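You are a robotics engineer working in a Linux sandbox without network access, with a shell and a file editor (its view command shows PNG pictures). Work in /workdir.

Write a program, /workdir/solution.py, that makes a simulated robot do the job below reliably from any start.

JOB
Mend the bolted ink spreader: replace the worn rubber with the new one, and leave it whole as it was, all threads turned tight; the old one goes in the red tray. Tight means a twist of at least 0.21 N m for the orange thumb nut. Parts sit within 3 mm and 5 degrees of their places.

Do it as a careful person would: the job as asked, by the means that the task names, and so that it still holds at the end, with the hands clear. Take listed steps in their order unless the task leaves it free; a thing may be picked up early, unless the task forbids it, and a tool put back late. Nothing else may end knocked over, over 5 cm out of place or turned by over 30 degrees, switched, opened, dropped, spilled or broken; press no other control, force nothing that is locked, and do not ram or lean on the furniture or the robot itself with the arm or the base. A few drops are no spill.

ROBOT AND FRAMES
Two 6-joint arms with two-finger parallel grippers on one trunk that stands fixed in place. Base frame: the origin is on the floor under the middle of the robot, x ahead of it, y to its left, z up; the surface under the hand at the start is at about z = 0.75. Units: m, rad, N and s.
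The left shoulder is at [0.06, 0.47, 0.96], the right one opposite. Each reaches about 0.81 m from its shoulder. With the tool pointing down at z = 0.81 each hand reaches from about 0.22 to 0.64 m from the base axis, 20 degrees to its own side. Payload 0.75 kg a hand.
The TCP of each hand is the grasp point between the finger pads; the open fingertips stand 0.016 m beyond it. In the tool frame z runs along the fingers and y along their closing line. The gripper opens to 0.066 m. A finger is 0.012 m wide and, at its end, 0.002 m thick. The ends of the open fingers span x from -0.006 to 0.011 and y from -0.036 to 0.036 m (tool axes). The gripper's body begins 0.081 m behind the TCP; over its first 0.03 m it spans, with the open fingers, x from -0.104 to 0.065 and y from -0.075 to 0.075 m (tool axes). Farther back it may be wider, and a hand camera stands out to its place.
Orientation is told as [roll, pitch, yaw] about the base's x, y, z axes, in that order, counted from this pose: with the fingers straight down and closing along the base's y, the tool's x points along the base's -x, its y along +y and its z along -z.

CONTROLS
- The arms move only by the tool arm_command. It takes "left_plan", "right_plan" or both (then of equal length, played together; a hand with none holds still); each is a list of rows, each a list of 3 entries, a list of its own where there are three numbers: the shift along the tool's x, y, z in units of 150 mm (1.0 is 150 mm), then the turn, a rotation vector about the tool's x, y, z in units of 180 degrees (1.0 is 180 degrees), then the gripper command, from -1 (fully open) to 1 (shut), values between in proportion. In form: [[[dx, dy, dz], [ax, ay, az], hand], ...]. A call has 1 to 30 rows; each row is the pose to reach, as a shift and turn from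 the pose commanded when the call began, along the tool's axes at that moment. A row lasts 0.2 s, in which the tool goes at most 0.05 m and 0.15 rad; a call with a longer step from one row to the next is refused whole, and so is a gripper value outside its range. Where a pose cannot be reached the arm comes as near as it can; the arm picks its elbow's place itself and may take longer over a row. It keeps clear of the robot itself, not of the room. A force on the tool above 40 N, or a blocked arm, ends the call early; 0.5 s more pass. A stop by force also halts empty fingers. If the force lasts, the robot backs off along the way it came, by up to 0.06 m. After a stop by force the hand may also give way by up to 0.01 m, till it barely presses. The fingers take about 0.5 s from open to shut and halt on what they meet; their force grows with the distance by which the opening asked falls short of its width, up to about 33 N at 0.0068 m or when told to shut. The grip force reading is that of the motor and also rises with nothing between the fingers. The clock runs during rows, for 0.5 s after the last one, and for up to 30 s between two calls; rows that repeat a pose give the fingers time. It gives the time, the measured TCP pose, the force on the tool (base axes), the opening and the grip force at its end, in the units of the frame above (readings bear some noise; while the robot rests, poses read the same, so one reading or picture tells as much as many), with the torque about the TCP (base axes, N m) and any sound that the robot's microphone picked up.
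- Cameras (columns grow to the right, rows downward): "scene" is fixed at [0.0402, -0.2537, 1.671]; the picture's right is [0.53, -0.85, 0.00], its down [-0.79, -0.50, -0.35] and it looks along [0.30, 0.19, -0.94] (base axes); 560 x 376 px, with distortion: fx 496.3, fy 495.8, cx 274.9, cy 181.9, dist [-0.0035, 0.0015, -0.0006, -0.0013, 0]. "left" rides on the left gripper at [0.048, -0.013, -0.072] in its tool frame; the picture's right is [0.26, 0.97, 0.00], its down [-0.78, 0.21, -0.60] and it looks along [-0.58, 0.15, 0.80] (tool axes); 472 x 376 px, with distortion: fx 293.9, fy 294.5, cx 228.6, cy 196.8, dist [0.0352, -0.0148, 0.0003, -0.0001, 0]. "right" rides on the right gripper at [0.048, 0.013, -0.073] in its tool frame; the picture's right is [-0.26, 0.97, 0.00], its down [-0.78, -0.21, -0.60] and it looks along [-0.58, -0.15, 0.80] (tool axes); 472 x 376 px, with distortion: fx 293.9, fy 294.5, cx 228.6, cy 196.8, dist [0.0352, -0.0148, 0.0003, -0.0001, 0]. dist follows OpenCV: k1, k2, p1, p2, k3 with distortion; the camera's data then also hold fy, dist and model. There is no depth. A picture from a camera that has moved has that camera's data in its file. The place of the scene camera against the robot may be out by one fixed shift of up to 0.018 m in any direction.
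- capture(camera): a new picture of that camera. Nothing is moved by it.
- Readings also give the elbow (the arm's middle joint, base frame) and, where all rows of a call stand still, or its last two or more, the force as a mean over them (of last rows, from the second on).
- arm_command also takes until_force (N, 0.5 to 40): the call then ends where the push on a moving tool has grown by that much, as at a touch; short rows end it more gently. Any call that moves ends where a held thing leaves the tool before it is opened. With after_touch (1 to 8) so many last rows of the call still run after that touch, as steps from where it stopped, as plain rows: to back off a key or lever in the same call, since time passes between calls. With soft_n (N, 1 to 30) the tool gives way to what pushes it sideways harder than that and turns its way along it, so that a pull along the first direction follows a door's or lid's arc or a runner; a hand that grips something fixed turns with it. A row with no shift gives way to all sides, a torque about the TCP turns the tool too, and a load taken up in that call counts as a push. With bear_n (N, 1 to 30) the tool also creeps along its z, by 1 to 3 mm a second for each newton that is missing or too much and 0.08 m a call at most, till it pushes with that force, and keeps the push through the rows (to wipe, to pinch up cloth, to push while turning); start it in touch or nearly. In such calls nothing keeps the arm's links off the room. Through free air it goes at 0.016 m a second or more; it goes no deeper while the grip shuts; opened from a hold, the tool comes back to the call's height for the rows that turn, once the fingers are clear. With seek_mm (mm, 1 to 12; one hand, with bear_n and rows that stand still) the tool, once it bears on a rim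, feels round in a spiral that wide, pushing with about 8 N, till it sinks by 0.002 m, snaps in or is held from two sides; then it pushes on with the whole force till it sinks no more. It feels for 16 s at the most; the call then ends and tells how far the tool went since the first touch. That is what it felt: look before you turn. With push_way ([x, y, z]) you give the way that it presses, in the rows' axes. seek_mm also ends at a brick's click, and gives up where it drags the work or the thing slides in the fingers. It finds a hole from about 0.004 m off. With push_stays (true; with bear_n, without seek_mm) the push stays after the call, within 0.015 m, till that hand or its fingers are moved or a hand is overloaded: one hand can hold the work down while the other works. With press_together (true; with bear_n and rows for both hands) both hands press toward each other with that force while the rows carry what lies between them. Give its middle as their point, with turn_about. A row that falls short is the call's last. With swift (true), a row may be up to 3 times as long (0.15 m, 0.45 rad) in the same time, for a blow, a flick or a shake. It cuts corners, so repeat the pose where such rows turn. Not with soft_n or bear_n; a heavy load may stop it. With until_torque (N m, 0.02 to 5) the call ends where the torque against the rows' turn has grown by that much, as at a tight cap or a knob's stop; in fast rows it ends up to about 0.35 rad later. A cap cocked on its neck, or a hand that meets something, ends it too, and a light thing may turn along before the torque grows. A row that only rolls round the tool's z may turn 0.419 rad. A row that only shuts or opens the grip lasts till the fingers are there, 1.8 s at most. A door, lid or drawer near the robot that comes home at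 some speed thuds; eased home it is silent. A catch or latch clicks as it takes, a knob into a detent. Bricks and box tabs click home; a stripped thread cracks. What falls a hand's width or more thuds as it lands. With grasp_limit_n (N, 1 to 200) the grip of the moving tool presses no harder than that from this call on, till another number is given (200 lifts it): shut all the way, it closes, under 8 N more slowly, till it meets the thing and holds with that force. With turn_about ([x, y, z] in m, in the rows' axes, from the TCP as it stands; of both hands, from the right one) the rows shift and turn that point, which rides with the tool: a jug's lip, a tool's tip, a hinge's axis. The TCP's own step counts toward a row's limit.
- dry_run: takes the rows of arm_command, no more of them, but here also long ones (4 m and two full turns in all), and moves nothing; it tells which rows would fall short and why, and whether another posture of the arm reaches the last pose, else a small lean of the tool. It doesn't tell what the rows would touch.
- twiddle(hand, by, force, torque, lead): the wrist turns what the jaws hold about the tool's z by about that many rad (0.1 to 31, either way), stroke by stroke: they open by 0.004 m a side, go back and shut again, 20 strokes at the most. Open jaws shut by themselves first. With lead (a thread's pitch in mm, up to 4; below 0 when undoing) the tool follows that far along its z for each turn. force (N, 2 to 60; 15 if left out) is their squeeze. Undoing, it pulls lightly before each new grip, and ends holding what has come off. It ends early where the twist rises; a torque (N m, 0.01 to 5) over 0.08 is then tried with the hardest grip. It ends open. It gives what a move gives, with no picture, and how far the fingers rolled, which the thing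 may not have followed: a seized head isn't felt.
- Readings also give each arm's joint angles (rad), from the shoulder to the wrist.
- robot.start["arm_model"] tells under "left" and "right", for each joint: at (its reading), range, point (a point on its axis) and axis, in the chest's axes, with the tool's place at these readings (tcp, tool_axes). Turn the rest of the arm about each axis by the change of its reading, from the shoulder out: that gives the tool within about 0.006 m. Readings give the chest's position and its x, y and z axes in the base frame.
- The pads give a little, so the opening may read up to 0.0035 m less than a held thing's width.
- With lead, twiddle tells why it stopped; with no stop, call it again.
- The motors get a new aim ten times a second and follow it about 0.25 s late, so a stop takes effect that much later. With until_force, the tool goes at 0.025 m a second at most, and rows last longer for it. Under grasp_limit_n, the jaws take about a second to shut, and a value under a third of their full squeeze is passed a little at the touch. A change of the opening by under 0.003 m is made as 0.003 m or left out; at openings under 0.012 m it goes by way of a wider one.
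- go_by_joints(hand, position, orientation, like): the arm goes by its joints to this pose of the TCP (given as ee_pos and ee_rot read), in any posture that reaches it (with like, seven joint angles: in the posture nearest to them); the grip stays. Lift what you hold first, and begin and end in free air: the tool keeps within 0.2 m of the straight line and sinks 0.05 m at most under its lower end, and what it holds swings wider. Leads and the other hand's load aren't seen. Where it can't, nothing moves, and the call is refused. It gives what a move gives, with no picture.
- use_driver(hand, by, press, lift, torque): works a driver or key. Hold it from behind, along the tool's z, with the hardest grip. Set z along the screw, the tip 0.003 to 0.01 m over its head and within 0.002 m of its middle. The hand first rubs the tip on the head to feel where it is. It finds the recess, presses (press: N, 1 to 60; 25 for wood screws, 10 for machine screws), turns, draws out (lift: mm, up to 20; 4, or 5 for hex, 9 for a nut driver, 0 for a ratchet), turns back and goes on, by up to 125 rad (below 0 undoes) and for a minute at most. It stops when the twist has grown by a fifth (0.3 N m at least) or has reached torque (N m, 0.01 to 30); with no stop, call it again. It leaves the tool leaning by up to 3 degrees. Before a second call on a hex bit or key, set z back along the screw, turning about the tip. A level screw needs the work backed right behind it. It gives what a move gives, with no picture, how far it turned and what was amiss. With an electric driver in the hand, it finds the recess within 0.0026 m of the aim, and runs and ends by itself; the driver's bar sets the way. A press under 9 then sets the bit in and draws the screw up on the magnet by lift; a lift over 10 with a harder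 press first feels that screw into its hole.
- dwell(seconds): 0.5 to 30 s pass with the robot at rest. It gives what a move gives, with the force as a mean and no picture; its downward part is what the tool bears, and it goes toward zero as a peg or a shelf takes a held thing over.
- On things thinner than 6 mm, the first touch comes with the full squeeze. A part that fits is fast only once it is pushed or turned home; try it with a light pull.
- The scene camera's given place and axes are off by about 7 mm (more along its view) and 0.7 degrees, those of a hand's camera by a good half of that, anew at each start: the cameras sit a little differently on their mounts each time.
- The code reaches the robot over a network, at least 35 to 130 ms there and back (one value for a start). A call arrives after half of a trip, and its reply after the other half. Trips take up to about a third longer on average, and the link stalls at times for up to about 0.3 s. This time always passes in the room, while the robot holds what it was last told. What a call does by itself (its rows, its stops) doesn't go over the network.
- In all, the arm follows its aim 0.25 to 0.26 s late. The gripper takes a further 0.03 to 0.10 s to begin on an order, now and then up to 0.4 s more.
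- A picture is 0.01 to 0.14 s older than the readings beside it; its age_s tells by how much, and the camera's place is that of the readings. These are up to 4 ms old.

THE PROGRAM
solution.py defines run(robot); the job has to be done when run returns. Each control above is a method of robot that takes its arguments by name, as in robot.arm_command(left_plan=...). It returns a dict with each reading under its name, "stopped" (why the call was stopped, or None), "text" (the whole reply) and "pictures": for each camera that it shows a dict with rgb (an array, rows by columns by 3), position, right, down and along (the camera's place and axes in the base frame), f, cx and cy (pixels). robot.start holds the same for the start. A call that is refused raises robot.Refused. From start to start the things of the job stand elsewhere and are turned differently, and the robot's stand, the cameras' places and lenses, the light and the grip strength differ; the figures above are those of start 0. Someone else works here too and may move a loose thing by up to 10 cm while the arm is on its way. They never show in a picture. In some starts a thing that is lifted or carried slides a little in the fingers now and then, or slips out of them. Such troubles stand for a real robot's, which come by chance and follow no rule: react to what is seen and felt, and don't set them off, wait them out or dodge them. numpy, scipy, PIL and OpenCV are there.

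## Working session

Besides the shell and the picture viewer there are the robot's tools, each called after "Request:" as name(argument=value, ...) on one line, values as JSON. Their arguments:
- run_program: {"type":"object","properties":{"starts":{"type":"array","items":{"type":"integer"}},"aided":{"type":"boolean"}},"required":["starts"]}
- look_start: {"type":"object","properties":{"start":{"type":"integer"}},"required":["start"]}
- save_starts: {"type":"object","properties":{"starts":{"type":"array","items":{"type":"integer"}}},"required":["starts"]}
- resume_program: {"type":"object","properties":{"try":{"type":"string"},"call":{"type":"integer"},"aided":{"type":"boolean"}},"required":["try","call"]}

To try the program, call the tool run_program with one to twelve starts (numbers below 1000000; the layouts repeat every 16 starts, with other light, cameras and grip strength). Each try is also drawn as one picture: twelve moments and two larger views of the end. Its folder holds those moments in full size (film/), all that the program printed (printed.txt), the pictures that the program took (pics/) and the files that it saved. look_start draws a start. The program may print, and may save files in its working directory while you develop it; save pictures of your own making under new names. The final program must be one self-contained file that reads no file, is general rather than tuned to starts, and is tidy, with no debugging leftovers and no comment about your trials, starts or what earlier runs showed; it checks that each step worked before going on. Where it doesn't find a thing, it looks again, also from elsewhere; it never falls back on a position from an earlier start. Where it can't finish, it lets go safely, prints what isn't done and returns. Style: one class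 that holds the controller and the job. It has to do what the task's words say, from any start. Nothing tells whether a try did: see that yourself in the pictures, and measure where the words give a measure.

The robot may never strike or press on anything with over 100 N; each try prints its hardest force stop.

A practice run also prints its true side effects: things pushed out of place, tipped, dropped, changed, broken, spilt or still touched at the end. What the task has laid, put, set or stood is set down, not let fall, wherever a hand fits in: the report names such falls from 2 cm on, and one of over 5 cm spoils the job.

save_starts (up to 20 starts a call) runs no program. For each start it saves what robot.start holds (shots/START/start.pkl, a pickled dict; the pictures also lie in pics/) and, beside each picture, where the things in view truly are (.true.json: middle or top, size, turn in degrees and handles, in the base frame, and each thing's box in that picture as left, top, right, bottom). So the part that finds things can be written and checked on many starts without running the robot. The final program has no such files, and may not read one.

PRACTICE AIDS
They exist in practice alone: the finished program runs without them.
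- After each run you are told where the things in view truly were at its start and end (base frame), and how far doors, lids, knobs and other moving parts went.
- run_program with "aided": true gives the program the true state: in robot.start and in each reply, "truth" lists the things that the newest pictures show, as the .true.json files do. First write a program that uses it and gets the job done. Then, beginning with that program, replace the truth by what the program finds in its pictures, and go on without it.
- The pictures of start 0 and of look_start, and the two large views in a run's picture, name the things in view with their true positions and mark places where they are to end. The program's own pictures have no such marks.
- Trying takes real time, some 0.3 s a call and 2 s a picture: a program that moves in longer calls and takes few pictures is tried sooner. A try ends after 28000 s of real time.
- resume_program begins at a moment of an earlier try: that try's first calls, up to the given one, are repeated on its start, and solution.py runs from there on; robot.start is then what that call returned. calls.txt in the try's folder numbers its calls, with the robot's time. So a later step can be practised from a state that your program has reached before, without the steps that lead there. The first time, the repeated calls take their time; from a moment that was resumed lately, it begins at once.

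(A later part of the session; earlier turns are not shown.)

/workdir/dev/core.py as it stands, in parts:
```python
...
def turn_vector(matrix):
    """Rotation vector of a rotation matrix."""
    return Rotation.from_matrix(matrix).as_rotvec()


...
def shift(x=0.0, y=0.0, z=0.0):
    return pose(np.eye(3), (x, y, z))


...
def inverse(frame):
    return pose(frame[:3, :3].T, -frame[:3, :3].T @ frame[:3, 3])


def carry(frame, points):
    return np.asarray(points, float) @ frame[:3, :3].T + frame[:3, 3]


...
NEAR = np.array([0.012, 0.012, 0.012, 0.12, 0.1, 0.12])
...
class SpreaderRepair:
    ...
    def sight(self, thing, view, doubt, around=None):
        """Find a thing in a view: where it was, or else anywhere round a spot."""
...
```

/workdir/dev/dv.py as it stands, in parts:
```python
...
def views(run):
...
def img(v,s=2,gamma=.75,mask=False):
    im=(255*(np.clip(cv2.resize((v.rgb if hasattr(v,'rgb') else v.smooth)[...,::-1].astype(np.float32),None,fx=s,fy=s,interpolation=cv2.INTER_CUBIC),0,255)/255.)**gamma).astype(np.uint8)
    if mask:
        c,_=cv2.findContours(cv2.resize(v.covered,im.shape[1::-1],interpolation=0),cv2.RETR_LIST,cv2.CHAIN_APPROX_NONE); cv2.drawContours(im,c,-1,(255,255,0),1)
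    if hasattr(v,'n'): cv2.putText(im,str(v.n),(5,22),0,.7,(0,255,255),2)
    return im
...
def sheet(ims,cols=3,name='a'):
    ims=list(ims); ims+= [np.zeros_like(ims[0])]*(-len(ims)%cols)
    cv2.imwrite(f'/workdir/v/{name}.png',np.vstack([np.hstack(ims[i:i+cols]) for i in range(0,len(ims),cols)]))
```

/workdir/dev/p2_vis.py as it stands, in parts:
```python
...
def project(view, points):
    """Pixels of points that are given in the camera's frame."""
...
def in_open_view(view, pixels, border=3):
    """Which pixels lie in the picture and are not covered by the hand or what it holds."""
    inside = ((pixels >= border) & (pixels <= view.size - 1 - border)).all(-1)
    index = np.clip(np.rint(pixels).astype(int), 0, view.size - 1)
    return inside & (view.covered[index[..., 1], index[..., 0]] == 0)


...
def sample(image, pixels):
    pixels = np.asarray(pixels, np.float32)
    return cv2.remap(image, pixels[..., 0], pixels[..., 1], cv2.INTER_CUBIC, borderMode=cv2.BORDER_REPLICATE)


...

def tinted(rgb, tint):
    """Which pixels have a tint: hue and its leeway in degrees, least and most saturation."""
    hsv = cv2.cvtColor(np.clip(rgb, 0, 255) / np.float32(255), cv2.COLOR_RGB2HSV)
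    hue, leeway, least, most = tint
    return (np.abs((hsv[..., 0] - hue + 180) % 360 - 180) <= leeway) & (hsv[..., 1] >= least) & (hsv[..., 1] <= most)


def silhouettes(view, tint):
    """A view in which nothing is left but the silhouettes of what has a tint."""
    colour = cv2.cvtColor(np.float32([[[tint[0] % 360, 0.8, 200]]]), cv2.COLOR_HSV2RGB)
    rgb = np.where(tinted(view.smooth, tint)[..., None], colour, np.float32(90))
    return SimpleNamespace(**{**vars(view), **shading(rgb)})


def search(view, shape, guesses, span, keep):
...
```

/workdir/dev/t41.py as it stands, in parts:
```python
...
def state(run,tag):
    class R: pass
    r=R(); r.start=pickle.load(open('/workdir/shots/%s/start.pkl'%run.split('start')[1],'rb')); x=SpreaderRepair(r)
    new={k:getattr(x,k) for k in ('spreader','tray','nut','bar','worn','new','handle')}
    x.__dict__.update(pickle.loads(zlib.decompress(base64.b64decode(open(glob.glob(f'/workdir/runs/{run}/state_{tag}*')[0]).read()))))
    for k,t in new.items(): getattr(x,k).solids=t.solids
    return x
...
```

```bash
cd /workdir; sed -n 1000,1500p solution.py; wc -l solution.py
```

```text
            start = part.frame @ grip
            price += sum(3 * np.exp(-length(gap(other, start) / ([0.015] * 3 + [0.5] * 3)) ** 2)
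                         for other in part.failed)
            for place in goal.places:
                end = goal.base.frame @ place @ grip
                overlap = max(leaflet_overlap(start), leaflet_overlap(end))
                turning = 0.1 * length(gap(start, end)[3:])
                choices += [(price + 100 * overlap + turning + 0.3 * (arm is not self.working)
                             + 0.05 * length(gap(self.tool(arm), start)[3:])
                             + 10 * max(0.0, shoulder_span(arm, end[:3, 3]) - 0.55), arm, grip, place)
                            for arm in self.arms.values() if overlap < 0.035]
        for price, arm, grip, place in sorted(choices, key=lambda choice: choice[0]):
            poses = [frame @ grip for frame in (part.frame, goal.base.frame @ place)]
            if price <= goal.limit + 3 * len(part.failed) and all(
                    within_reach(arm, shift(z=rise) @ target) for target in poses for rise in (0, 0.1 - target[2, 3])):
                return arm, grip
        return None

    def holds(self, arm, part):
        return abs(self.width(arm) + 1.5 * MM - part.width) < 3.5 * MM

    def pick(self, arm, part, grip):
        """Look at a part from close above, grip it, lift it and measure how it lies in the hand."""
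        expected, part.sure = part.frame, False
        self.travel(arm, shift(z=0.045) @ expected @ grip @ shift(x=0.01))
        if not self.sight(part, self.look(arm), NEAR, expected[:2, 3]):
            raise Trouble(f"the {part.name} is not where it was")
        if length((part.frame - expected)[:3, 3]) > 0.02 or length(gap(expected, part.frame)[3:]) > 0.4:
            raise Trouble(f"the {part.name} has moved")
        target, part.sure = part.frame @ grip, False
        part.failed.append(target)
        self.open_to(arm, part.opening)
        above = target @ shift(z=-0.014)
        self.move(arm, above, 0.015)
        self.settle(arm, above, 2 * MM, 2 * MM)
        if gap(above, self.tool(arm))[2] < -6 * MM:
            raise Trouble(f"something is in the way to the {part.name}")
        self.move(arm, target, 7 * MM)
        self.settle(arm, target, 1 * MM, 1 * MM, tries=5)
        if not self.sight(part, self.look(arm), CLOSE):
            raise Trouble(f"the {part.name} is not between the fingers")
        part.sure = False
        if gap(part.frame @ grip, self.tool(arm))[2] < -4 * MM:
            raise Trouble(f"the fingers do not get down beside the {part.name}")
        self.shut(arm, 15 if part is self.nut else 200)
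        if not self.holds(arm, part):
            raise Trouble(f"the {part.name} was not gripped")
        self.take(arm, part)
        self.rise(arm)
        self.check_hold(arm)
        part.failed.pop()

    def take(self, arm, part):
        """Note how a part that has just been gripped lies in the hand."""
        arm.held, arm.hold, arm.misses = part, inverse(self.tool(arm)) @ part.frame, 0
        arm.hold[1, 3] = 0.0

    def check_hold(self, arm):
        view = self.look(arm)
        if not (self.holds(arm, arm.held) and view.held):
            raise Trouble(f"the {arm.held.name} is not well in the hand")
        return view

    def handiest(self, arm, goal):
        """The place of a goal that the hand reaches best, as it holds the part."""
        def cost(place):
            target = goal.base.frame @ place @ inverse(arm.hold)
            return (10 * (not within_reach(arm, target)) + 100 * leaflet_overlap(target)
                    + 0.1 * length(gap(self.tool(arm), target)[3:]))

        return min(goal.places, key=cost)

    def face_goal(self, arm, base, place):
        """Bring the held part beside its place on a base, and measure both in one picture."""
        used = []
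        for attempt in range(4):
            over = self.raised(arm, base.frame @ place @ inverse(arm.hold))
            if base.shape is None:
                self.travel(arm, over)
                self.check_hold(arm)
                return
            choices = [(10 * length((x, y, z)), shift(x, y, z) @ over) for z in (0, 0.03, 0.06)
                       for x in np.arange(-4, 5) * 0.015 for y in np.arange(-3, 4) * 0.02]
            target = self.best_view(arm, carry(base.frame, base.shape.marks), choices, used)
            if target is None:
                break
            used.append(target)
            self.travel(arm, target)
            expected, view = base.frame[:2, 3], self.check_hold(arm)
            if base is self.spreader:
                seen = self.sight(base, view, NEAR if attempt > 1 else IN_JIG)
            else:
                seen = self.sight(base, view, NEAR, expected if attempt else None)
            if seen and length(base.frame[:2, 3] - expected) < 0.02:
                return
        base.sure = base is self.spreader
        raise Trouble(f"the {base.name} is not seen")

    def lay(self, arm, frame):
        """Set the held part down at a frame."""
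        target = frame @ inverse(arm.hold)
        self.travel(arm, target)
        self.move(arm, shift(z=0.012) @ target, 0.015)
        self.settle(arm, shift(z=0.012) @ target, 2 * MM, 2 * MM, tries=2)
        self.move(arm, shift(z=-1.5 * MM) @ target, 4 * MM)
        if length((self.tool(arm) - target)[:3, 3]) > 0.01:
            raise Trouble(f"the {arm.held.name} does not get down to its place")

    def thread_on(self, arm, frame):
        """Lower the held part over the posts to a frame."""
        target, upward = frame @ inverse(arm.hold), frame[:3, 2]
        rise = STUD_TOP + 3.5 * MM - frame[2, 3]
        above = shift(*upward * rise) @ target
        self.move(arm, shift(z=6 * MM) @ above, 0.015)
        self.move(arm, above, 0.015)
        self.settle(arm, above, 0.5 * MM, tries=8)
        self.creep(arm, shift(z=-1.5 * MM) @ target, -upward * (rise + 1.5 * MM))
        if self.tool(arm)[2, 3] - target[2, 3] > (3 if arm.held is self.nut else 7) * MM:
            raise Trouble(f"the {arm.held.name} does not go over the posts")

    def let_go(self, arm):
        part = arm.held
        part.frame = self.tool(arm) @ arm.hold
        self.open_to(arm, part.opening)
        self.rise(arm)

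    def set_down(self, arm):
        """Lay the held part at its resting place, by feel alone."""
        rest = arm.held.rest
        self.lay(arm, rest.base.frame @ self.handiest(arm, rest))
        self.let_go(arm)

    def put(self, arm, goal):
        """Put the held part at a goal and see where it has come to lie."""
        part, place = arm.held, self.handiest(arm, goal)
        self.face_goal(arm, goal.base, place)
        lower = self.thread_on if goal.base is self.spreader else self.lay
        lower(arm, goal.base.frame @ place)
        self.let_go(arm)
        self.sight(part, self.look(arm), NEAR)
        goal.base.sure = goal.base is not self.tray

    def lies_at(self, part, goal):
        """Whether a part lies at a goal; it is looked for first if that is in doubt."""
        for thing in (part, goal.base):
            if not thing.sure:
                self.seek(thing)
        return any(np.all(np.abs(gap(goal.base.frame @ place, part.frame)) < goal.leeway) for place in goal.places)

    def bring(self, part, goal):
        """Take a part to a goal, by way of its resting place if no hand reaches both ends."""
        for _ in range(4):
            arm = self.working
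            if not arm.held:
                if self.lies_at(part, goal):
                    return
                leg, found = goal, self.plan(part, goal)
                if not found:
                    leg, found = part.rest, self.plan(part, part.rest)
                if not found:
                    raise Trouble(f"the {part.name} is out of reach")
                if leg.base is self.spreader:
                    self.inspect((self.new, self.bar, self.nut).index(part))
                arm, grip = found
                arm.goal = leg
                self.pick(arm, part, grip)
            self.put(arm, arm.goal)
        if not self.lies_at(part, goal):
            raise Trouble(f"the {part.name} does not stay in its place")

    def recover(self, arm):
        """After a mishap: lift the hand clear; open it if it is empty, set down a load that keeps failing."""
        self.command(arm, [np.zeros(6)] * 3)
        if arm.held and self.width(arm) > 6 * MM:
            arm.misses += 1
            if arm.misses >= 3:
                self.set_down(arm)
        else:
            if arm.held:
                arm.held.frame = levelled(self.tool(arm) @ arm.hold, 0.01)
            self.open_to(arm, min(0.066, max(0.04, self.width(arm) + 0.012)))
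        self.rise(arm)

    # ------------------------------------------------------------ the nut

    def nut_pose(self, arm, underside):
        """The tool round the nut on the stud, with the wrist rolled as it is."""
        height = self.spreader.frame[2, 3] + underside + self.nut.tips + 0.016
        return hand_pose(*self.nut.frame[:2, 3], height, heading(self.tool(arm)) + np.pi)

    def see_nut(self, arm):
        """Look at the nut on the stud from close above; returns the height of its underside."""
        self.open_to(arm, self.nut.opening)
        self.travel(arm, shift(z=0.025) @ self.nut_pose(arm, NUT_HOME))
        self.nut.sure = False
        if not (self.sight(self.nut, self.look(arm), NEAR) and self.lies_at(self.nut, self.nut_seat)):
            raise Trouble("the thumb nut is not seen on the stud")
        return self.nut.frame[2, 3] - self.spreader.frame[2, 3]

    def grip_nut(self, arm, underside, wrist, force):
        """Wind the open hand back round the nut and grip it."""
        self.nut.sure = False
        self.open_to(arm, 0.04)
        self.roll(arm, wrist - self.wrist(arm))
        target = self.nut_pose(arm, underside)
        if length(gap(self.tool(arm), target)[:3]) > 6 * MM:
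            self.move(arm, target, 7 * MM)
        self.settle(arm, target, 1.0 * MM, 1.5 * MM, tries=4)
        self.shut(arm, force)
        if not self.holds(arm, self.nut):
            raise Trouble("the thumb nut is not between the fingers")

    def nut_comes_off(self, arm):
        """Lift the gripped nut a little; if the spreader comes up with it, put it down again."""
        start, spreader = self.tool(arm), self.spreader.frame
        self.nut.frame = start @ inverse(hand_pose(0, 0, self.nut.tips + 0.016, np.pi / 2))
        self.take(arm, self.nut)
        self.draw_off(arm)
        seen = self.sight(self.spreader, self.check_hold(arm), NEAR)
        free = not seen or seen.frame[2, 3] - spreader[2, 3] < 3 * MM
        self.spreader.frame = spreader
        if not free:
            self.creep(arm, start, start[:3, 3] - self.tool(arm)[:3, 3])
            self.open_to(arm, 0.04)
        return free

    def unscrew(self, arm):
        """Turn the nut off the stud; ends holding it."""
        underside = max(NUT_HOME, self.see_nut(arm) - 1.5 * MM)
        for stroke in range(12):
            self.grip_nut(arm, min(underside, NUT_FREE), SWING, 15 if stroke else 200)
            self.roll(arm, -2 * SWING)
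            underside += PITCH * SWING / np.pi
            if underside > NUT_FREE + 0.5 * PITCH and self.nut_comes_off(arm):
                return
        raise Trouble("the thumb nut does not come off")

    def run_down(self, arm):
        """Turn the nut down with a light grip till it is snug, slowly toward the end."""
        underside = self.see_nut(arm)
        for stroke in range(10):
            self.grip_nut(arm, max(underside, NUT_HOME), -SWING, 15)
            if not stroke:
                self.move(arm, shift(z=-1.5 * MM) @ self.tool(arm))
            pace = 0.41 if underside > NUT_HOME + 2 * PITCH else 0.2
            if self.roll(arm, 2 * SWING, pace, until_torque=SNUG) or self.twist(arm) > SNUG:
                return
            underside -= PITCH * SWING / np.pi
        raise Trouble("the thumb nut does not take its thread")

    def tighten(self, arm):
        """Turn the snug nut on in small steps, with the full grip, till it reads tight."""
        if self.see_nut(arm) > NUT_HOME + 2.5 * MM:
            raise Trouble("the thumb nut binds before it is down")
        self.grip_nut(arm, NUT_HOME, min(self.wrist(arm), 0.5), 200)
        twists = [0.0]
        for _ in range(28):
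            self.roll(arm, 0.07 if twists[-1] < 0.75 * TIGHT else 0.035)
            twists.append(self.twist(arm))
            if np.mean(twists[-2:]) > TIGHT:
                return
        raise Trouble("the thumb nut does not get tight")

    def take_nut_off(self):
        if not self.working.held and self.lies_at(self.nut, self.nut_seat):
            self.spreader.shape, self.main.goal = spreader_shape(2), self.nut.rest
            self.unscrew(self.main)
        self.bring(self.nut, self.nut.rest)

    def put_nut_on(self):
        self.bring(self.nut, self.nut_seat)
        self.run_down(self.working)
        self.tighten(self.working)
        self.see_nut(self.working)

    # ------------------------------------------------------------ the handle

    def reseat(self, arm):
        """Slide the handle, which has ridden up on the jig's blocks, back till it drops between them."""
        frame, middle = self.spreader.frame, np.array([0.031, 0, 0.013])
        self.handle.frame = frame @ shift(0.056, 0, 0.025)
        grips = [self.handle.frame @ grip for _, grip in sorted(self.grips(self.handle), key=lambda way: way[0])]
        grip = next((grip for grip in grips if within_reach(arm, self.raised(arm, grip))), None)
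        if grip is None:
            raise Trouble("the handle is out of reach")
        self.open_to(arm, self.handle.opening)
        self.travel(arm, grip)
        self.settle(arm, self.raised(arm, grip), 1 * MM, 3 * MM)
        self.move(arm, grip, 7 * MM)
        self.shut(arm, 10)
        off = (carry(frame, middle) - middle) * [1, 1, 0]
        back = shift(*middle - 1.5 * MM * unit(off)) @ spin(z=-heading(frame)) @ shift(*-middle - off)
        self.move(arm, back @ grip, 1.5 * MM)
        self.open_to(arm, self.handle.opening)
        self.rise(arm)

    def inspect(self, layers):
        """See that the spreader, with this many parts on it, sits in its jig."""
        arm, used, self.spreader.shape = self.main, [], spreader_shape(layers)
        for _ in range(4):
            target = self.viewpoint(arm, carry(self.spreader.frame, self.spreader.shape.marks), 0.085, used)
            if target is None:
                break
            used.append(target)
            self.travel(arm, target)
            if self.sight(self.spreader, self.look(arm), NEAR):
                if np.all(np.abs(gap(np.eye(4), self.spreader.frame)) < SEATED):
                    self.spreader.frame = levelled(self.spreader.frame @ shift(z=NUT_HOME))
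                    return
                if len(used) > 1:
                    self.reseat(arm)
        raise Trouble("the spreader is not seen sitting in its jig")

    # ------------------------------------------------------------ the whole

    def set_out(self):
        """Where the parts are, where they are to go, and where they rest meanwhile, in front of the jig."""
        side = 1 if self.main.side == "left" else -1
        bench = SimpleNamespace(name="bench", shape=None, frame=np.eye(4), sure=True)
        self.nut.rest = make_goal(bench, turns_of(shift(-0.1, 0.075 * side), 8), (20, 20, 6, 200, 200, 500))
        self.bar.rest = make_goal(bench, turns_of(shift(-0.1, -0.025 * side), 2), (15, 15, 6, 100, 150, 200))
        self.worn.rest = self.new.rest = make_goal(self.bar, turns_of(shift(z=0.01), 2), np.zeros(6))
        self.in_tray = make_goal(self.tray, turns_of(shift(z=0.004) @ spin(z=np.pi / 2), 2), (33, 22, 6, 70, 120, 500))
        self.rubber_seat = make_goal(self.spreader, [shift(-0.011, 0, 0.025)], (2.5, 2.5, 2.5, 30, 60, 35), 2.5)
        self.bar_seat = make_goal(self.spreader, turns_of(shift(z=0.034), 2), (2.5, 2.5, 2.5, 30, 80, 35))
        self.nut_seat = make_goal(self.spreader, turns_of(shift(z=NUT_FREE), 8), (3, 3, 8, 100, 100, 500))
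        self.worn.frame, self.bar.frame = self.rubber_seat.places[0], self.bar_seat.places[0]
        self.nut.frame = shift(z=NUT_HOME)
        self.worn.sure = self.bar.sure = self.nut.sure = True

    def steps(self):
        return [("look over the bench", self.survey),
                ("find the spreader", self.find_bearings),
                ("take the thumb nut off", self.take_nut_off),
                ("check the spreader", lambda: self.inspect(2)),
                ("take the clamp bar off", lambda: self.bring(self.bar, self.bar.rest)),
                ("check the spreader", lambda: self.inspect(1)),
                ("lay the worn rubber in the red tray", lambda: self.bring(self.worn, self.in_tray)),
                ("put the new rubber on", lambda: self.bring(self.new, self.rubber_seat)),
                ("put the clamp bar on", lambda: self.bring(self.bar, self.bar_seat)),
                ("screw the thumb nut on tight", self.put_nut_on),
                ("check the whole spreader", lambda: self.inspect(3))]

    def persist(self, step):
        """Do a step, beginning it anew after each mishap; returns whether it got done."""
        for attempt in range(8):
            try:
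                if attempt and self.working:
                    self.recover(self.working)
                step()
                return True
            except (Trouble, self.robot.Refused) as error:
                self.note(error)
        return False

    def note(self, error):
        print("Mishap:", error)

    def stand_back(self):
        """Set down what is still held and take the hand away."""
        arm = self.working
        if arm is None:
            return
        if arm.held:
            self.set_down(arm)
        self.open_to(arm, max(0.04, self.width(arm)))
        self.park(arm)

    def mend(self):
        steps = self.steps()
        while steps and self.persist(steps[0][1]):
            steps.pop(0)
        self.persist(self.stand_back)
        if steps:
            print("Not done:", "; ".join(words for words, _ in steps))
        else:
            print("The spreader is mended and the worn rubber lies in the red tray.")


def run(robot):
    SpreaderRepair(robot).mend()
1380 solution.py
```

```bash
cd /workdir/dev; cat build.py; echo ------; cat d0_log.py; echo ------; cat dv.py; echo ------; cat t41.py; echo -----; cat t42.py; echo -----; cat e22.py; echo ----; cat e21.py; echo ---; cat e20.py
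```

```text
import sys,glob,os
os.chdir('/workdir/dev')
parts=['p1_geo.py','p2_vis.py','p3_shapes.py','p5_things.py','p4_kin.py']+sorted(glob.glob('c[0-9]*.py'))
s=''.join(open(p).read() for p in parts)
open('core.py','w').write(s)
if len(sys.argv)>1:
    if sys.argv[1]=='final': s+=open('z_run.py').read()
    else:
        s+=open('d0_log.py').read()+open(sys.argv[1]).read()
        s+='\nSTATE = %r\n'%(open(glob.glob('/workdir/runs/'+sys.argv[2])[0]).read() if len(sys.argv)>2 else None)
    open('/workdir/solution.py','w').write(s); compile(s,'s','exec')
------


import pickle, base64, zlib, traceback, time
np.set_printoptions(precision=2, suppress=True, linewidth=170)
_fit_near = fit_near
FITS = []
def fit_near(view, shape, frame, doubt):
    f = _fit_near(view, shape, frame, doubt)
    if len(FITS) < 4000: FITS.append((getattr(view, 'n', 0), shape, frame, doubt, f and (f.frame, f.match, f.share, f.tint)))
    return f
class Dev(SpreaderRepair):
    def __init__(self, robot, state=None):
        self.log = []; self.out = open('dev.txt', 'w'); self.n = 0
        super().__init__(robot)
        if state is not None:
            self.__dict__.update(pickle.loads(zlib.decompress(base64.b64decode(state))))
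            self.robot = robot; self.readings.update(robot.start)
    def say(self, *a):
        print('[%d %.0fs]' % (self.n, self.readings['clock']), *a, file=self.out, flush=True)
    def note(self, e):
        self.say('TROUBLE', e); print(self.n, str(e)[:150])
    def call(self, control, **k):
        r = super().call(control, **k); self.n += 1
        rr = {a: b for a, b in r.items() if a != 'pictures'}
        if control == 'capture':
            rr['picture'] = {**r['pictures'][k['camera']]}; rr['picture']['rgb'] = np.array(rr['picture']['rgb'], np.uint8)
        self.log.append((self.n, control, k, rr))
        extra = ' / '.join(l for l in r['text'].split('\n') if l and not l.startswith(('left_', 'right_', 'chest', 'clock')))
        if r.get('stopped') or control not in ('arm_command', 'capture') or any(x in k for x in ('bear_n', 'until_torque')) or 'sound' in extra.lower() or 'heard' in extra.lower():
            self.say(control, {a: b for a, b in k.items() if 'plan' not in a}, 'STOP:', r.get('stopped'), '|', extra)
        return r
    def view_of(self, arm, picture):
        v = super().view_of(arm, picture); v.n = self.n
        if self.log:
            self.log[-1][3]['state'] = dict(camera=v.camera, joints=v.joints, mount=arm.mount, offsets=arm.offsets, width=self.width(arm), covered=np.packbits(v.covered), side=arm.side, base=arm.base)
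        return v
    def look(self, arm):
        v = super().look(arm)
        if arm.held:
            self.log[-1][3]['state']['covered2'] = np.packbits(v.covered)
            f = v.held
            self.say('  held', arm.held.name, f and '%.2f %.2f' % (f.match, f.share), arm.hold[:3, 3] * 1000, 'up', arm.hold[:3, 2] * 57.3, self.versus(arm.held.name, self.tool(arm) @ arm.hold))
        return v
    NAMES = {'spreader': ('spreader handle', (31, 0, 33.3)), 'red tray': ('red tray', (0, 0, 14)), 'thumb nut': ('orange thumb nut', (0, 0, 8)), 'clamp bar': ('clamp bar', (0, 0, 5)), 'worn rubber': ('worn rubber', (0, 0, 4.5)), 'new rubber': ('new rubber', (0, 0, 4.5))}
    def versus(self, name, frame):
        T = {t['name']: t for t in self.readings.get('truth') or [] if 'centre' in t}
        if 'spreader jig' in T: self.S0 = np.array(T['spreader jig']['centre']) - (.02, 0, .012)
        n, c = self.NAMES[name]
        if n not in T or not hasattr(self, 'S0'): return ''
        return 'err %s tilt %s' % ((carry(frame, np.array(c) * MM) - (np.array(T[n]['centre']) - self.S0)) * 1000, T[n]['tilt'])
    def sight(self, thing, view, doubt, around=None):
        f = super().sight(thing, view, doubt, around)
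        self.say('  sight', thing.name, *(['%.2f %.2f %.2f' % (f.match, f.share, f.tint), f.frame[:3, 3] * 1000, np.degrees(turn_vector(f.frame[:3, :3])), self.versus(thing.name, f.frame)] if f else ['NONE']))
        return f
    def show(self, arm, tag, target=None):
        T = self.tool(arm)
        e = base_gap(target, T) * 1000 if target is not None else T[:3, 3] * 1000
        self.say(tag, arm.side[0], e, 'q6 %.2f' % self.wrist(arm), 'F', self.reading(arm, 'contact_force'), 'M', self.reading(arm, 'torque'), 'w %.1f' % (self.width(arm) * 1000), self.reading(arm, 'grip_force'))
    def move(self, arm, target, stride=.03):
        super().move(arm, target, stride); self.show(arm, 'move %s' % (target[:3, 3] * 1000).round(), target)
    def settle(self, arm, target, *a, **k):
        n = self.n; super().settle(arm, target, *a, **k); self.show(arm, 'settle x%d' % (self.n - n), target)
    def creep(self, arm, target, *a, **k):
        self.trace = []; r = super().creep(arm, target, *a, **k)
        self.say('   trace', ' '.join('(%.1f %.1f %.1f)' % tuple(((t - target)[:3, 3] * 1000)) for t in self.trace)); self.trace = None
        self.show(arm, 'creep %s %s' % ((target[:3, 3] * 1000).round(), r), target); return r
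    def follow(self, arm, path):
        super().follow(arm, path)
        if getattr(self, 'trace', None) is not None: self.trace.append(self.tool(arm))
    def roll(self, arm, angle, *a, **k):
        r = super().roll(arm, angle, *a, **k); self.show(arm, 'roll %.2f %s' % (angle, r)); return r
    def shut(self, arm, force=200):
        super().shut(arm, force); self.show(arm, 'shut')
    def persist(self, step):
        r = super().persist(step); self.k = getattr(self, 'k', 0) + 1
        self.mark('s%02d' % self.k); self.save(); return r
    def steps(self):
        return super().steps()[getattr(self, 'k', 0):]
    def plan(self, part, goal):
        r = super().plan(part, goal)
        self.say('PLAN', part.name, '->', goal.base.name, r and (r[0].side, r[1][:3, 3] * 1000, r[1][:3, 2], r[1][:3, 0]))
        return r
    def take_bearings(self, arm):
        super().take_bearings(arm); self.say('BEARINGS', arm.side, 'offsets', arm.offsets * 1000, 'fingers %.2f' % arm.fingers.match, 'S', inverse(arm.base)[:3, 3] * 1000, '%.1f' % np.degrees(heading(arm.base)))
    def mark(self, name):
        d = {a: b for a, b in self.__dict__.items() if a not in ('log', 'out', 'robot')}
        d['readings'] = {a: b for a, b in self.readings.items() if a not in ('pictures', 'truth', 'text')}
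        views = {s: a.view for s, a in self.arms.items()}
        for a in self.arms.values(): a.view = a.view and SimpleNamespace(**{k: getattr(a.view, k) for k in ('focal', 'middle', 'dist', 'size', 'covered')})
        open('state_%s_%d.txt' % (name, self.n), 'wb').write(base64.b64encode(zlib.compress(pickle.dumps(d))))
        for s, a in self.arms.items(): a.view = views[s]
        self.say('MARK', name)
    def save(self):
        pickle.dump(self.log, open('log.pkl', 'wb')); pickle.dump(FITS, open('fits.pkl', 'wb'))
def run(robot):
    x = Dev(robot, STATE); t = time.time()
    try: experiment(x)
    except Exception: x.say(traceback.format_exc()); print(traceback.format_exc()[-400:])
    finally: x.save(); print('calls', x.n, 'clock', x.readings['clock'], 'real %.0f' % (time.time() - t))
------
import pickle,glob,os,sys
exec(open('/workdir/dev/core.py').read())
np.set_printoptions(precision=2, suppress=True, linewidth=170)
def load(run):
    return pickle.load(open(glob.glob(f'/workdir/runs/{run}*/log.pkl')[0],'rb'))
def views(run):
    out={}
    for n,c,k,r in load(run):
        if c=='capture':
            v=make_view(r['picture']); v.rgb=r['picture']['rgb']; v.n=n; v.truth=r.get('truth'); v.given=v.camera.copy()
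            if 'state' in r:
                s=r['state']; v.__dict__.update(s); v.covered=np.unpackbits(s['covered'])[:376*472].reshape(376,472).copy()
            out[n]=v
    return out
def img(v,s=2,gamma=.75,mask=False):
    im=(255*(np.clip(cv2.resize((v.rgb if hasattr(v,'rgb') else v.smooth)[...,::-1].astype(np.float32),None,fx=s,fy=s,interpolation=cv2.INTER_CUBIC),0,255)/255.)**gamma).astype(np.uint8)
    if mask:
        c,_=cv2.findContours(cv2.resize(v.covered,im.shape[1::-1],interpolation=0),cv2.RETR_LIST,cv2.CHAIN_APPROX_NONE); cv2.drawContours(im,c,-1,(255,255,0),1)
    if hasattr(v,'n'): cv2.putText(im,str(v.n),(5,22),0,.7,(0,255,255),2)
    return im
def dots(view,shape,place,s=2,gamma=.75,im=None,col=(0,255,0)):
    if im is None: im=img(view,s,gamma)
    e,px,n=outline(view,shape,place); ok=in_open_view(view,px)
    for u,o in zip(px,ok): cv2.circle(im,tuple(int(k) for k in np.clip(((u+.5)*s-.5)*16,-1e6,1e6)),13,col if o else (255,0,255),-1,cv2.LINE_AA,4)
    return im
def sheet(ims,cols=3,name='a'):
    ims=list(ims); ims+= [np.zeros_like(ims[0])]*(-len(ims)%cols)
    cv2.imwrite(f'/workdir/v/{name}.png',np.vstack([np.hstack(ims[i:i+cols]) for i in range(0,len(ims),cols)]))
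------
from dv import *
import base64,zlib,time
def state(run,tag):
    class R: pass
    r=R(); r.start=pickle.load(open('/workdir/shots/%s/start.pkl'%run.split('start')[1],'rb')); x=SpreaderRepair(r)
    new={k:getattr(x,k) for k in ('spreader','tray','nut','bar','worn','new','handle')}
    x.__dict__.update(pickle.loads(zlib.decompress(base64.b64decode(open(glob.glob(f'/workdir/runs/{run}/state_{tag}*')[0]).read()))))
    for k,t in new.items(): getattr(x,k).solids=t.solids
    return x
if __name__=='__main__':
    x=state('021_start39','s07'); V=views('021_start39')
    for n in (157,159,161,164,167,194):
        x.new.frame=shift(-.045,.003,.01); f=x.sight(x.new,V[n],LOOSE,(-.045,.003))
        print(n,f and ('%.2f %.2f'%(f.match,f.share),f.frame[:3,3]*1e3,np.degrees(turn_vector(f.frame[:3,:3]))))
    x.sight(x.new,V[171],LOOSE,(-.045,.003)); t=time.time(); a,g=x.plan(x.new,x.rubber_seat); print(a.side,g[:3,3]*1e3,g[:3,2],time.time()-t)
    # costs of the ordinary picks
    x.new.frame=None; x.worn.frame=x.rubber_seat.places[0]; x.bar.frame=x.bar_seat.places[0]; x.nut.frame=x.nut.rest.places[0]
    best=lambda p:sorted(round(c,1) for c,g in x.grips(p))[:8]
    print('bar',best(x.bar)); x.bar.frame=x.bar.rest.places[0]; print('worn',best(x.worn),'bar',best(x.bar),'nut',best(x.nut))
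    x.worn.frame=x.bar.frame@shift(z=.01); print('relay',best(x.worn))
    x.worn.frame=x.rubber_seat.places[0]; x.bar.frame=x.bar_seat.places[0]; x.nut.frame=shift(z=.044); x.handle.frame=shift(.056,0,.025)
    print('handle',[(round(c,1),(g[1,3]*1e3).round(),g[1,2].round(2)) for c,g in sorted(x.grips(x.handle),key=lambda w:w[0]) if within_reach(x.main,x.raised(x.main,x.handle.frame@g))][:4])
-----
# colour statistics of the things' spots at accepted fits, per run
from dv import *
import collections
NAME={GREEN:'green',OCHRE:'ochre',ORANGE:'orange',RED:'red',STEEL:'steel'}
ALL=collections.defaultdict(list)
for run in sorted(glob.glob('/workdir/runs/016*')+glob.glob('/workdir/runs/017*')+glob.glob('/workdir/runs/02[14]*')):
    F=pickle.load(open(run+'/fits.pkl','rb')); run=run.split('/')[-1]; V=views(run)
    for n,shape,frame,doubt,f in F:
        if not f or n not in V or shape.tint not in NAME or f[1]<.8: continue
        v=V[n]; px=project(v,carry(inverse(v.camera)@f[0],shape.spots)); px=px[in_open_view(v,px)]
        if len(px)<5: continue
        rgb=sample(v.smooth,px[None]); hsv=cv2.cvtColor(np.clip(rgb,0,255)/np.float32(255),cv2.COLOR_RGB2HSV)[0]
        k=NAME[shape.tint]+('S' if len(shape.posts) or len(shape.boxes)>3 and shape.tint==OCHRE else '')
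        h=(hsv[:,0]-shape.tint[0]+180)%360-180+shape.tint[0]
        ALL[k].append((int(run[-2:]),n,np.median(h),np.median(hsv[:,1]),np.median(hsv[:,2]),f[3]))
for k,a in ALL.items():
    a=np.array(a); print(k,len(a))
    for j,name in ((2,'hue'),(3,'sat'),(4,'val'),(5,'tint')):
        o=np.argsort(a[:,j]); print('   ',name,np.percentile(a[:,j],[0,1,5,50,95,99,100]),'lo',a[o[:3],:2].astype(int).tolist(),'hi',a[o[-3:],:2].astype(int).tolist())
-----
# practice only: let parts fall out of the fingers in mid-carry, to exercise the recovery
CHANCE = 0.7
def experiment(x):
    rng = np.random.default_rng(int(abs(x.robot.start['left_ee_pos'][0] * 1e4) + abs(x.robot.start['right_ee_pos'][1] * 1e7)) + 1)
    done, plain, state = set(), x.command, dict(key=None, wait=0)
    def command(arm, steps, **o):
        far = max(length(s[:3]) for s in steps)
        if arm.held and not o and far > 0.025 and len(steps) > 4:
            key = (arm.held.name, getattr(x, 'k', 0))
            if key != state['key']:
                state.update(key=key, wait=int(rng.integers(0, 3)) if rng.random() < CHANCE else 99)
            if key not in done and state['wait'] <= 0:
                done.add(key)
                k = int(rng.integers(1, len(steps) - 2)); wide = float(np.clip(1 - 2 * (x.width(arm) + 0.008) / 0.066, -1, 1))
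                seq = list(steps[:k + 2]) + [steps[min(k + 2, len(steps) - 1)]] * 4
                rows = [[(s[:3] / 0.15).tolist(), (s[3:] / np.pi).tolist(), arm.grip if i < k else wide] for i, s in enumerate(seq)]
                x.call('arm_command', **{arm.side + '_plan': rows})
                plain(arm, [np.zeros(6)] * 4)
                x.call('capture', camera='scene')
                T = [t for t in x.readings.get('truth') or [] if t['name'].endswith(arm.held.name)]
                info = T and ((np.array(T[0]['centre']) - x.S0) * 1000, T[0]['tilt'])
                x.say('DROP', key, 'tool', x.tool(arm)[:3, 3] * 1000, 'w %.1f' % (x.width(arm) * 1000), 'lies', info)
                raise Trouble('dropped %s %s' % (key[0], info))
            state['wait'] -= 1
        return plain(arm, steps, **o)
    x.command = command
    mark = x.mark
    def marked(name):
        keep = {k: x.__dict__.pop(k) for k in ('command', 'mark')}
        mark(name); x.__dict__.update(keep)
    x.mark = marked
    x.mend()
----
def experiment(x):
    for name, solids in (('spreader', JIG_SOLIDS), ('tray', TRAY_SOLIDS)):
        getattr(x, name).solids = np.array(solids) * MM
    for name, size in (('nut', (27, 27, 16)), ('bar', (24, 140, 10)), ('worn', (46, 140, 9)), ('new', (46, 140, 9)), ('handle', (40, 140, 16))):
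        getattr(x, name).solids = make_thing('', None, size).solids
    x.working = x.arms['left']; x.new.sure = False; x.new.frame = shift(-.045, .004, .012)
    x.mend()
---
def experiment(x):
    x.mend()
```

```bash
cd /workdir/runs; ls 024_start41 | head -30; ls 024_start41/pics | head; grep -n "Mishap\|note\|Trouble" 024_start41/printed.txt | head -20; tail -5 024_start41/printed.txt
```

```text
calls.txt
dev.txt
film
film.png
fits.pkl
log.pkl
pics
printed.txt
solution.py
state_s01_0.txt
state_s02_15.txt
state_s03_101.txt
state_s04_103.txt
state_s05_129.txt
state_s06_131.txt
state_s07_161.txt
state_s08_218.txt
state_s09_267.txt
state_s10_504.txt
state_s11_506.txt
000_left.json
000_left.png
000_right.json
000_right.png
000_scene.json
000_scene.png
004_left.json
004_left.png
007_left.json
007_left.png
409 the thumb nut is not where it was
458 the thumb nut is nowhere to be seen
504 the thumb nut is nowhere to be seen
Not done: screw the thumb nut on tight; check the whole spreader
calls 506 clock 1258.1 real 2492
```

```bash
cd /workdir; cp -r dev bak/ctx8a_dev; cat > dev/t43.py <<'E'
from dv import *
V=views('024_start41')
print(sorted(V))
sheet([img(V[n],1,1.0) for n in (63,65,67,271,287,15) if n in V],3)
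E
cd dev; python3 t43.py; grep -n "thumb nut" ../runs/024_start41/dev.txt | head -40
```

```text
[3, 5, 7, 10, 12, 15, 18, 53, 57, 63, 65, 67, 69, 71, 74, 78, 80, 84, 87, 90, 93, 95, 98, 101, 103, 105, 111, 121, 123, 129, 131, 133, 135, 139, 151, 153, 159, 161, 164, 166, 171, 174, 177, 181, 185, 187, 192, 195, 198, 218, 220, 222, 228, 231, 234, 238, 240, 242, 248, 251, 253, 267, 269, 271, 275, 277, 281, 283, 285, 287, 291, 293, 295, 298, 300, 303, 305, 308, 312, 315, 318, 321, 323, 328, 332, 335, 338, 342, 344, 346, 348, 357, 359, 363, 365, 368, 370, 372, 374, 376, 379, 383, 386, 389, 392, 394, 396, 398, 407, 409, 413, 415, 418, 420, 422, 424, 426, 429, 433, 436, 439, 442, 444, 447, 450, 452, 455, 458, 462, 465, 467, 469, 471, 473, 475, 479, 482, 485, 488, 490, 493, 496, 498, 501, 504]
20:[18 51s]   sight thumb nut 0.77 0.77 1.00 [ 0.47  0.82 43.23] [0.5  0.49 5.93] err [ 0.55  0.75 -0.77] tilt 0
52:[53 132s]   held thumb nut 0.84 0.60 [-0.01 -0.12 18.61] up [  0.41   0.07 -57.3 ] err [ 0.74  1.04 -0.92] tilt 0
58:[57 137s]   held thumb nut 0.89 0.63 [ 0.19 -0.28 18.66] up [ -0.27   0.7  -57.3 ] err [ 0.82  2.58 -0.85] tilt 1
64:[63 147s]   sight thumb nut NONE
66:[65 150s]   sight thumb nut NONE
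68:[67 156s]   sight thumb nut NONE
70:[69 163s]   sight thumb nut NONE
72:[71 168s]   sight thumb nut NONE
74:[74 179s]   sight thumb nut NONE
76:[78 194s]   sight thumb nut NONE
78:[80 198s]   sight thumb nut NONE
81:[84 213s]   sight thumb nut NONE
84:[87 220s]   sight thumb nut NONE
87:[90 230s]   sight thumb nut NONE
90:[93 242s]   sight thumb nut NONE
92:[95 248s]   sight thumb nut NONE
95:[98 260s]   sight thumb nut NONE
98:[101 270s]   sight thumb nut 0.80 0.80 1.00 [-101.2   -77.89    3.51] [ 1.2  -3.01 89.99] err [-0.36 -0.26  3.5 ] tilt 0
241:[267 533s] PLAN thumb nut -> spreader ('right', array([ 0.,  0., 19.]), array([ 0.,  0., -1.]), array([-1.,  0.,  0.]))
245:[271 542s]   sight thumb nut 0.76 0.76 1.00 [-116.     47.75   29.92] [-28.87   5.35  21.1 ] err [-15.02 129.65  28.91] tilt 0
246:[271 542s] TROUBLE the thumb nut has moved
247:[273 547s] PLAN thumb nut -> spreader ('right', array([ 0.,  0., 19.]), array([ 0.,  0., -1.]), array([-0., -1.,  0.]))
251:[277 557s]   sight thumb nut NONE
252:[277 557s] TROUBLE the thumb nut is not where it was
254:[281 565s]   sight thumb nut NONE
256:[283 572s]   sight thumb nut 0.81 0.81 0.81 [-101.43  -73.89    3.19] [-1.46 -1.59 -0.86] err [-0.65  4.32  3.18] tilt 0
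257:[283 572s] PLAN thumb nut -> spreader ('right', array([ 0.,  0., 19.]), array([ 0.,  0., -1.]), array([-0.71, -0.71,  0.  ]))
261:[287 580s]   sight thumb nut NONE
262:[287 580s] TROUBLE the thumb nut is not where it was
264:[291 586s]   sight thumb nut NONE
266:[293 592s]   sight thumb nut NONE
268:[295 598s]   sight thumb nut NONE
270:[298 610s]   sight thumb nut 0.95 0.32 1.00 [-100.33  -76.13    8.23] [ -3.68 -14.27  -0.07] err [-1.3   2.38  7.97] tilt 0
272:[300 613s]   sight thumb nut NONE
274:[303 625s]   sight thumb nut NONE
276:[305 630s]   sight thumb nut NONE
278:[308 643s]   sight thumb nut NONE
281:[312 656s]   sight thumb nut NONE
284:[315 664s]   sight thumb nut NONE
287:[318 672s]   sight thumb nut NONE
```

View /workdir/v/a.png

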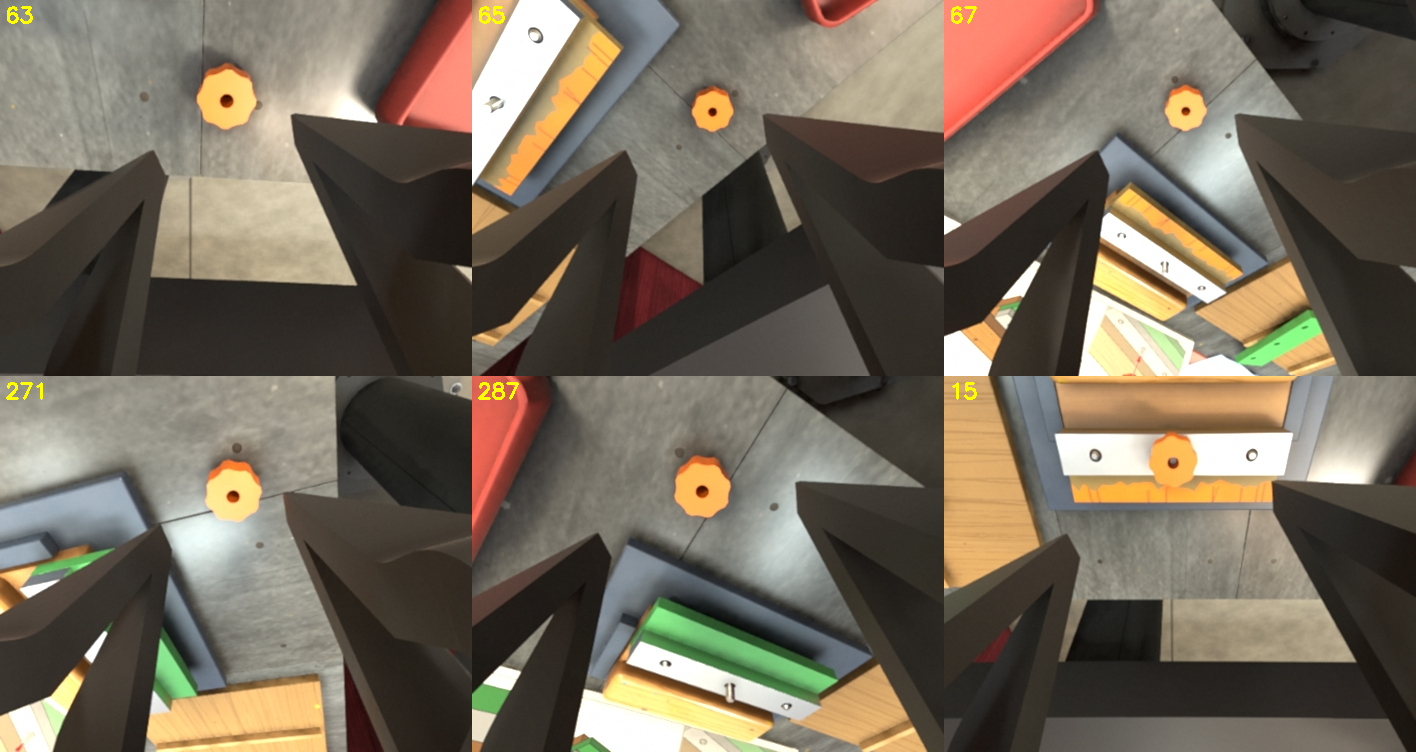

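```bash
cd /workdir/dev; python3 - <<'E'
import re
s=open('p2_vis.py').read()
old=s[s.index('def tinted(rgb, tint):'):s.index('def silhouettes')]
new='''def tinted(rgb, tint):
    """Which pixels have a tint: hue and its leeway in degrees, least and most saturation.

    A channel that bright light has clipped may truly be stronger than it shows, so that hue counts too.
    """
    hue, leeway, least, most = tint
    shown = np.clip(rgb, 0, 255) / np.float32(255)
    hsv, unclipped = (cv2.cvtColor(image, cv2.COLOR_RGB2HSV)
                      for image in (shown, np.where(shown > 0.96, np.float32(1.35) * shown, shown)))
    off = np.minimum(*(np.abs((image[..., 0] - hue + 180) % 360 - 180) for image in (hsv, unclipped)))
    return (off <= leeway) & (hsv[..., 1] >= least) & (hsv[..., 1] <= most)


'''
open('p2_vis.py','w').write(s.replace(old,new))
E
python3 build.py; cat > t44.py <<'E'
from t41 import *
V=views('024_start41'); x=state('024_start41','s04')
for n in (63,65,67,69,71,271,277,281,283,287,291,293,295,298):
    v=V[n]; x.nut.frame=shift(-.1,-.077,0); t=time.time()
    px=project(v,carry(inverse(v.camera)@x.nut.frame,x.nut.shape.spots)); ok=in_open_view(v,px)
    rgb=sample(v.smooth,px[None])[0]
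    f=x.sight(x.nut,v,NEAR,(-.1,-.077))
    print(n,ok.sum(),np.median(rgb,0),f and ('%.2f %.2f %.2f'%(f.match,f.share,f.tint),f.frame[:3,3]*1e3,np.degrees(turn_vector(f.frame[:3,:3]))),'%.1fs'%(time.time()-t))
E
python3 t44.py
```

```text
63 16 [254.8  214.33 116.55] ('0.86 0.86 1.00', array([-99.91, -74.63,   0.91]), array([ 0.19,  0.91, 44.98])) 1.7s
65 16 [254.92 186.12  78.83] ('0.79 0.79 1.00', array([-99.84, -76.29,   2.88]), array([0.17, 2.04, 0.29])) 1.7s
67 16 [254.81 216.16 118.21] ('0.80 0.80 1.00', array([-101.27,  -76.32,    3.3 ]), array([ 1.17, -0.2 ,  0.97])) 1.7s
69 0 [45.2  39.45 31.55] None 1.5s
71 0 [114.84 113.12 101.04] None 1.7s
271 16 [254.79 232.96 139.61] ('0.87 0.87 1.00', array([-100.17,  -75.99,    0.87]), array([  0.41,  -0.37, -44.38])) 1.7s
277 0 [139.47 137.1  126.7 ] None 1.4s
281 0 [212.42 195.64 173.3 ] None 1.3s
283 16 [254.72 179.27  69.57] ('0.81 0.81 1.00', array([-101.44,  -73.88,    3.21]), array([-1.45, -1.58, -0.86])) 1.7s
287 16 [254.92 190.38  92.1 ] ('0.82 0.82 1.00', array([-100.53,  -76.06,    0.97]), array([-0.71, -1.61, -0.21])) 1.8s
291 16 [254.71 200.21 103.31] ('0.81 0.81 1.00', array([-102.05,  -76.29,    3.51]), array([-1.9 , -2.87, -1.33])) 1.7s
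293 16 [254.87 210.03 102.56] ('0.82 0.82 1.00', array([-100.15,  -78.24,    4.03]), array([0.16, 2.25, 1.03])) 1.7s
295 0 [34.4  30.54 25.05] None 1.5s
298 6 [254.74 180.47  79.05] ('0.96 0.32 1.00', array([-100.58,  -76.07,    9.17]), array([ -3.71, -14.08,  -0.17])) 1.7s
```

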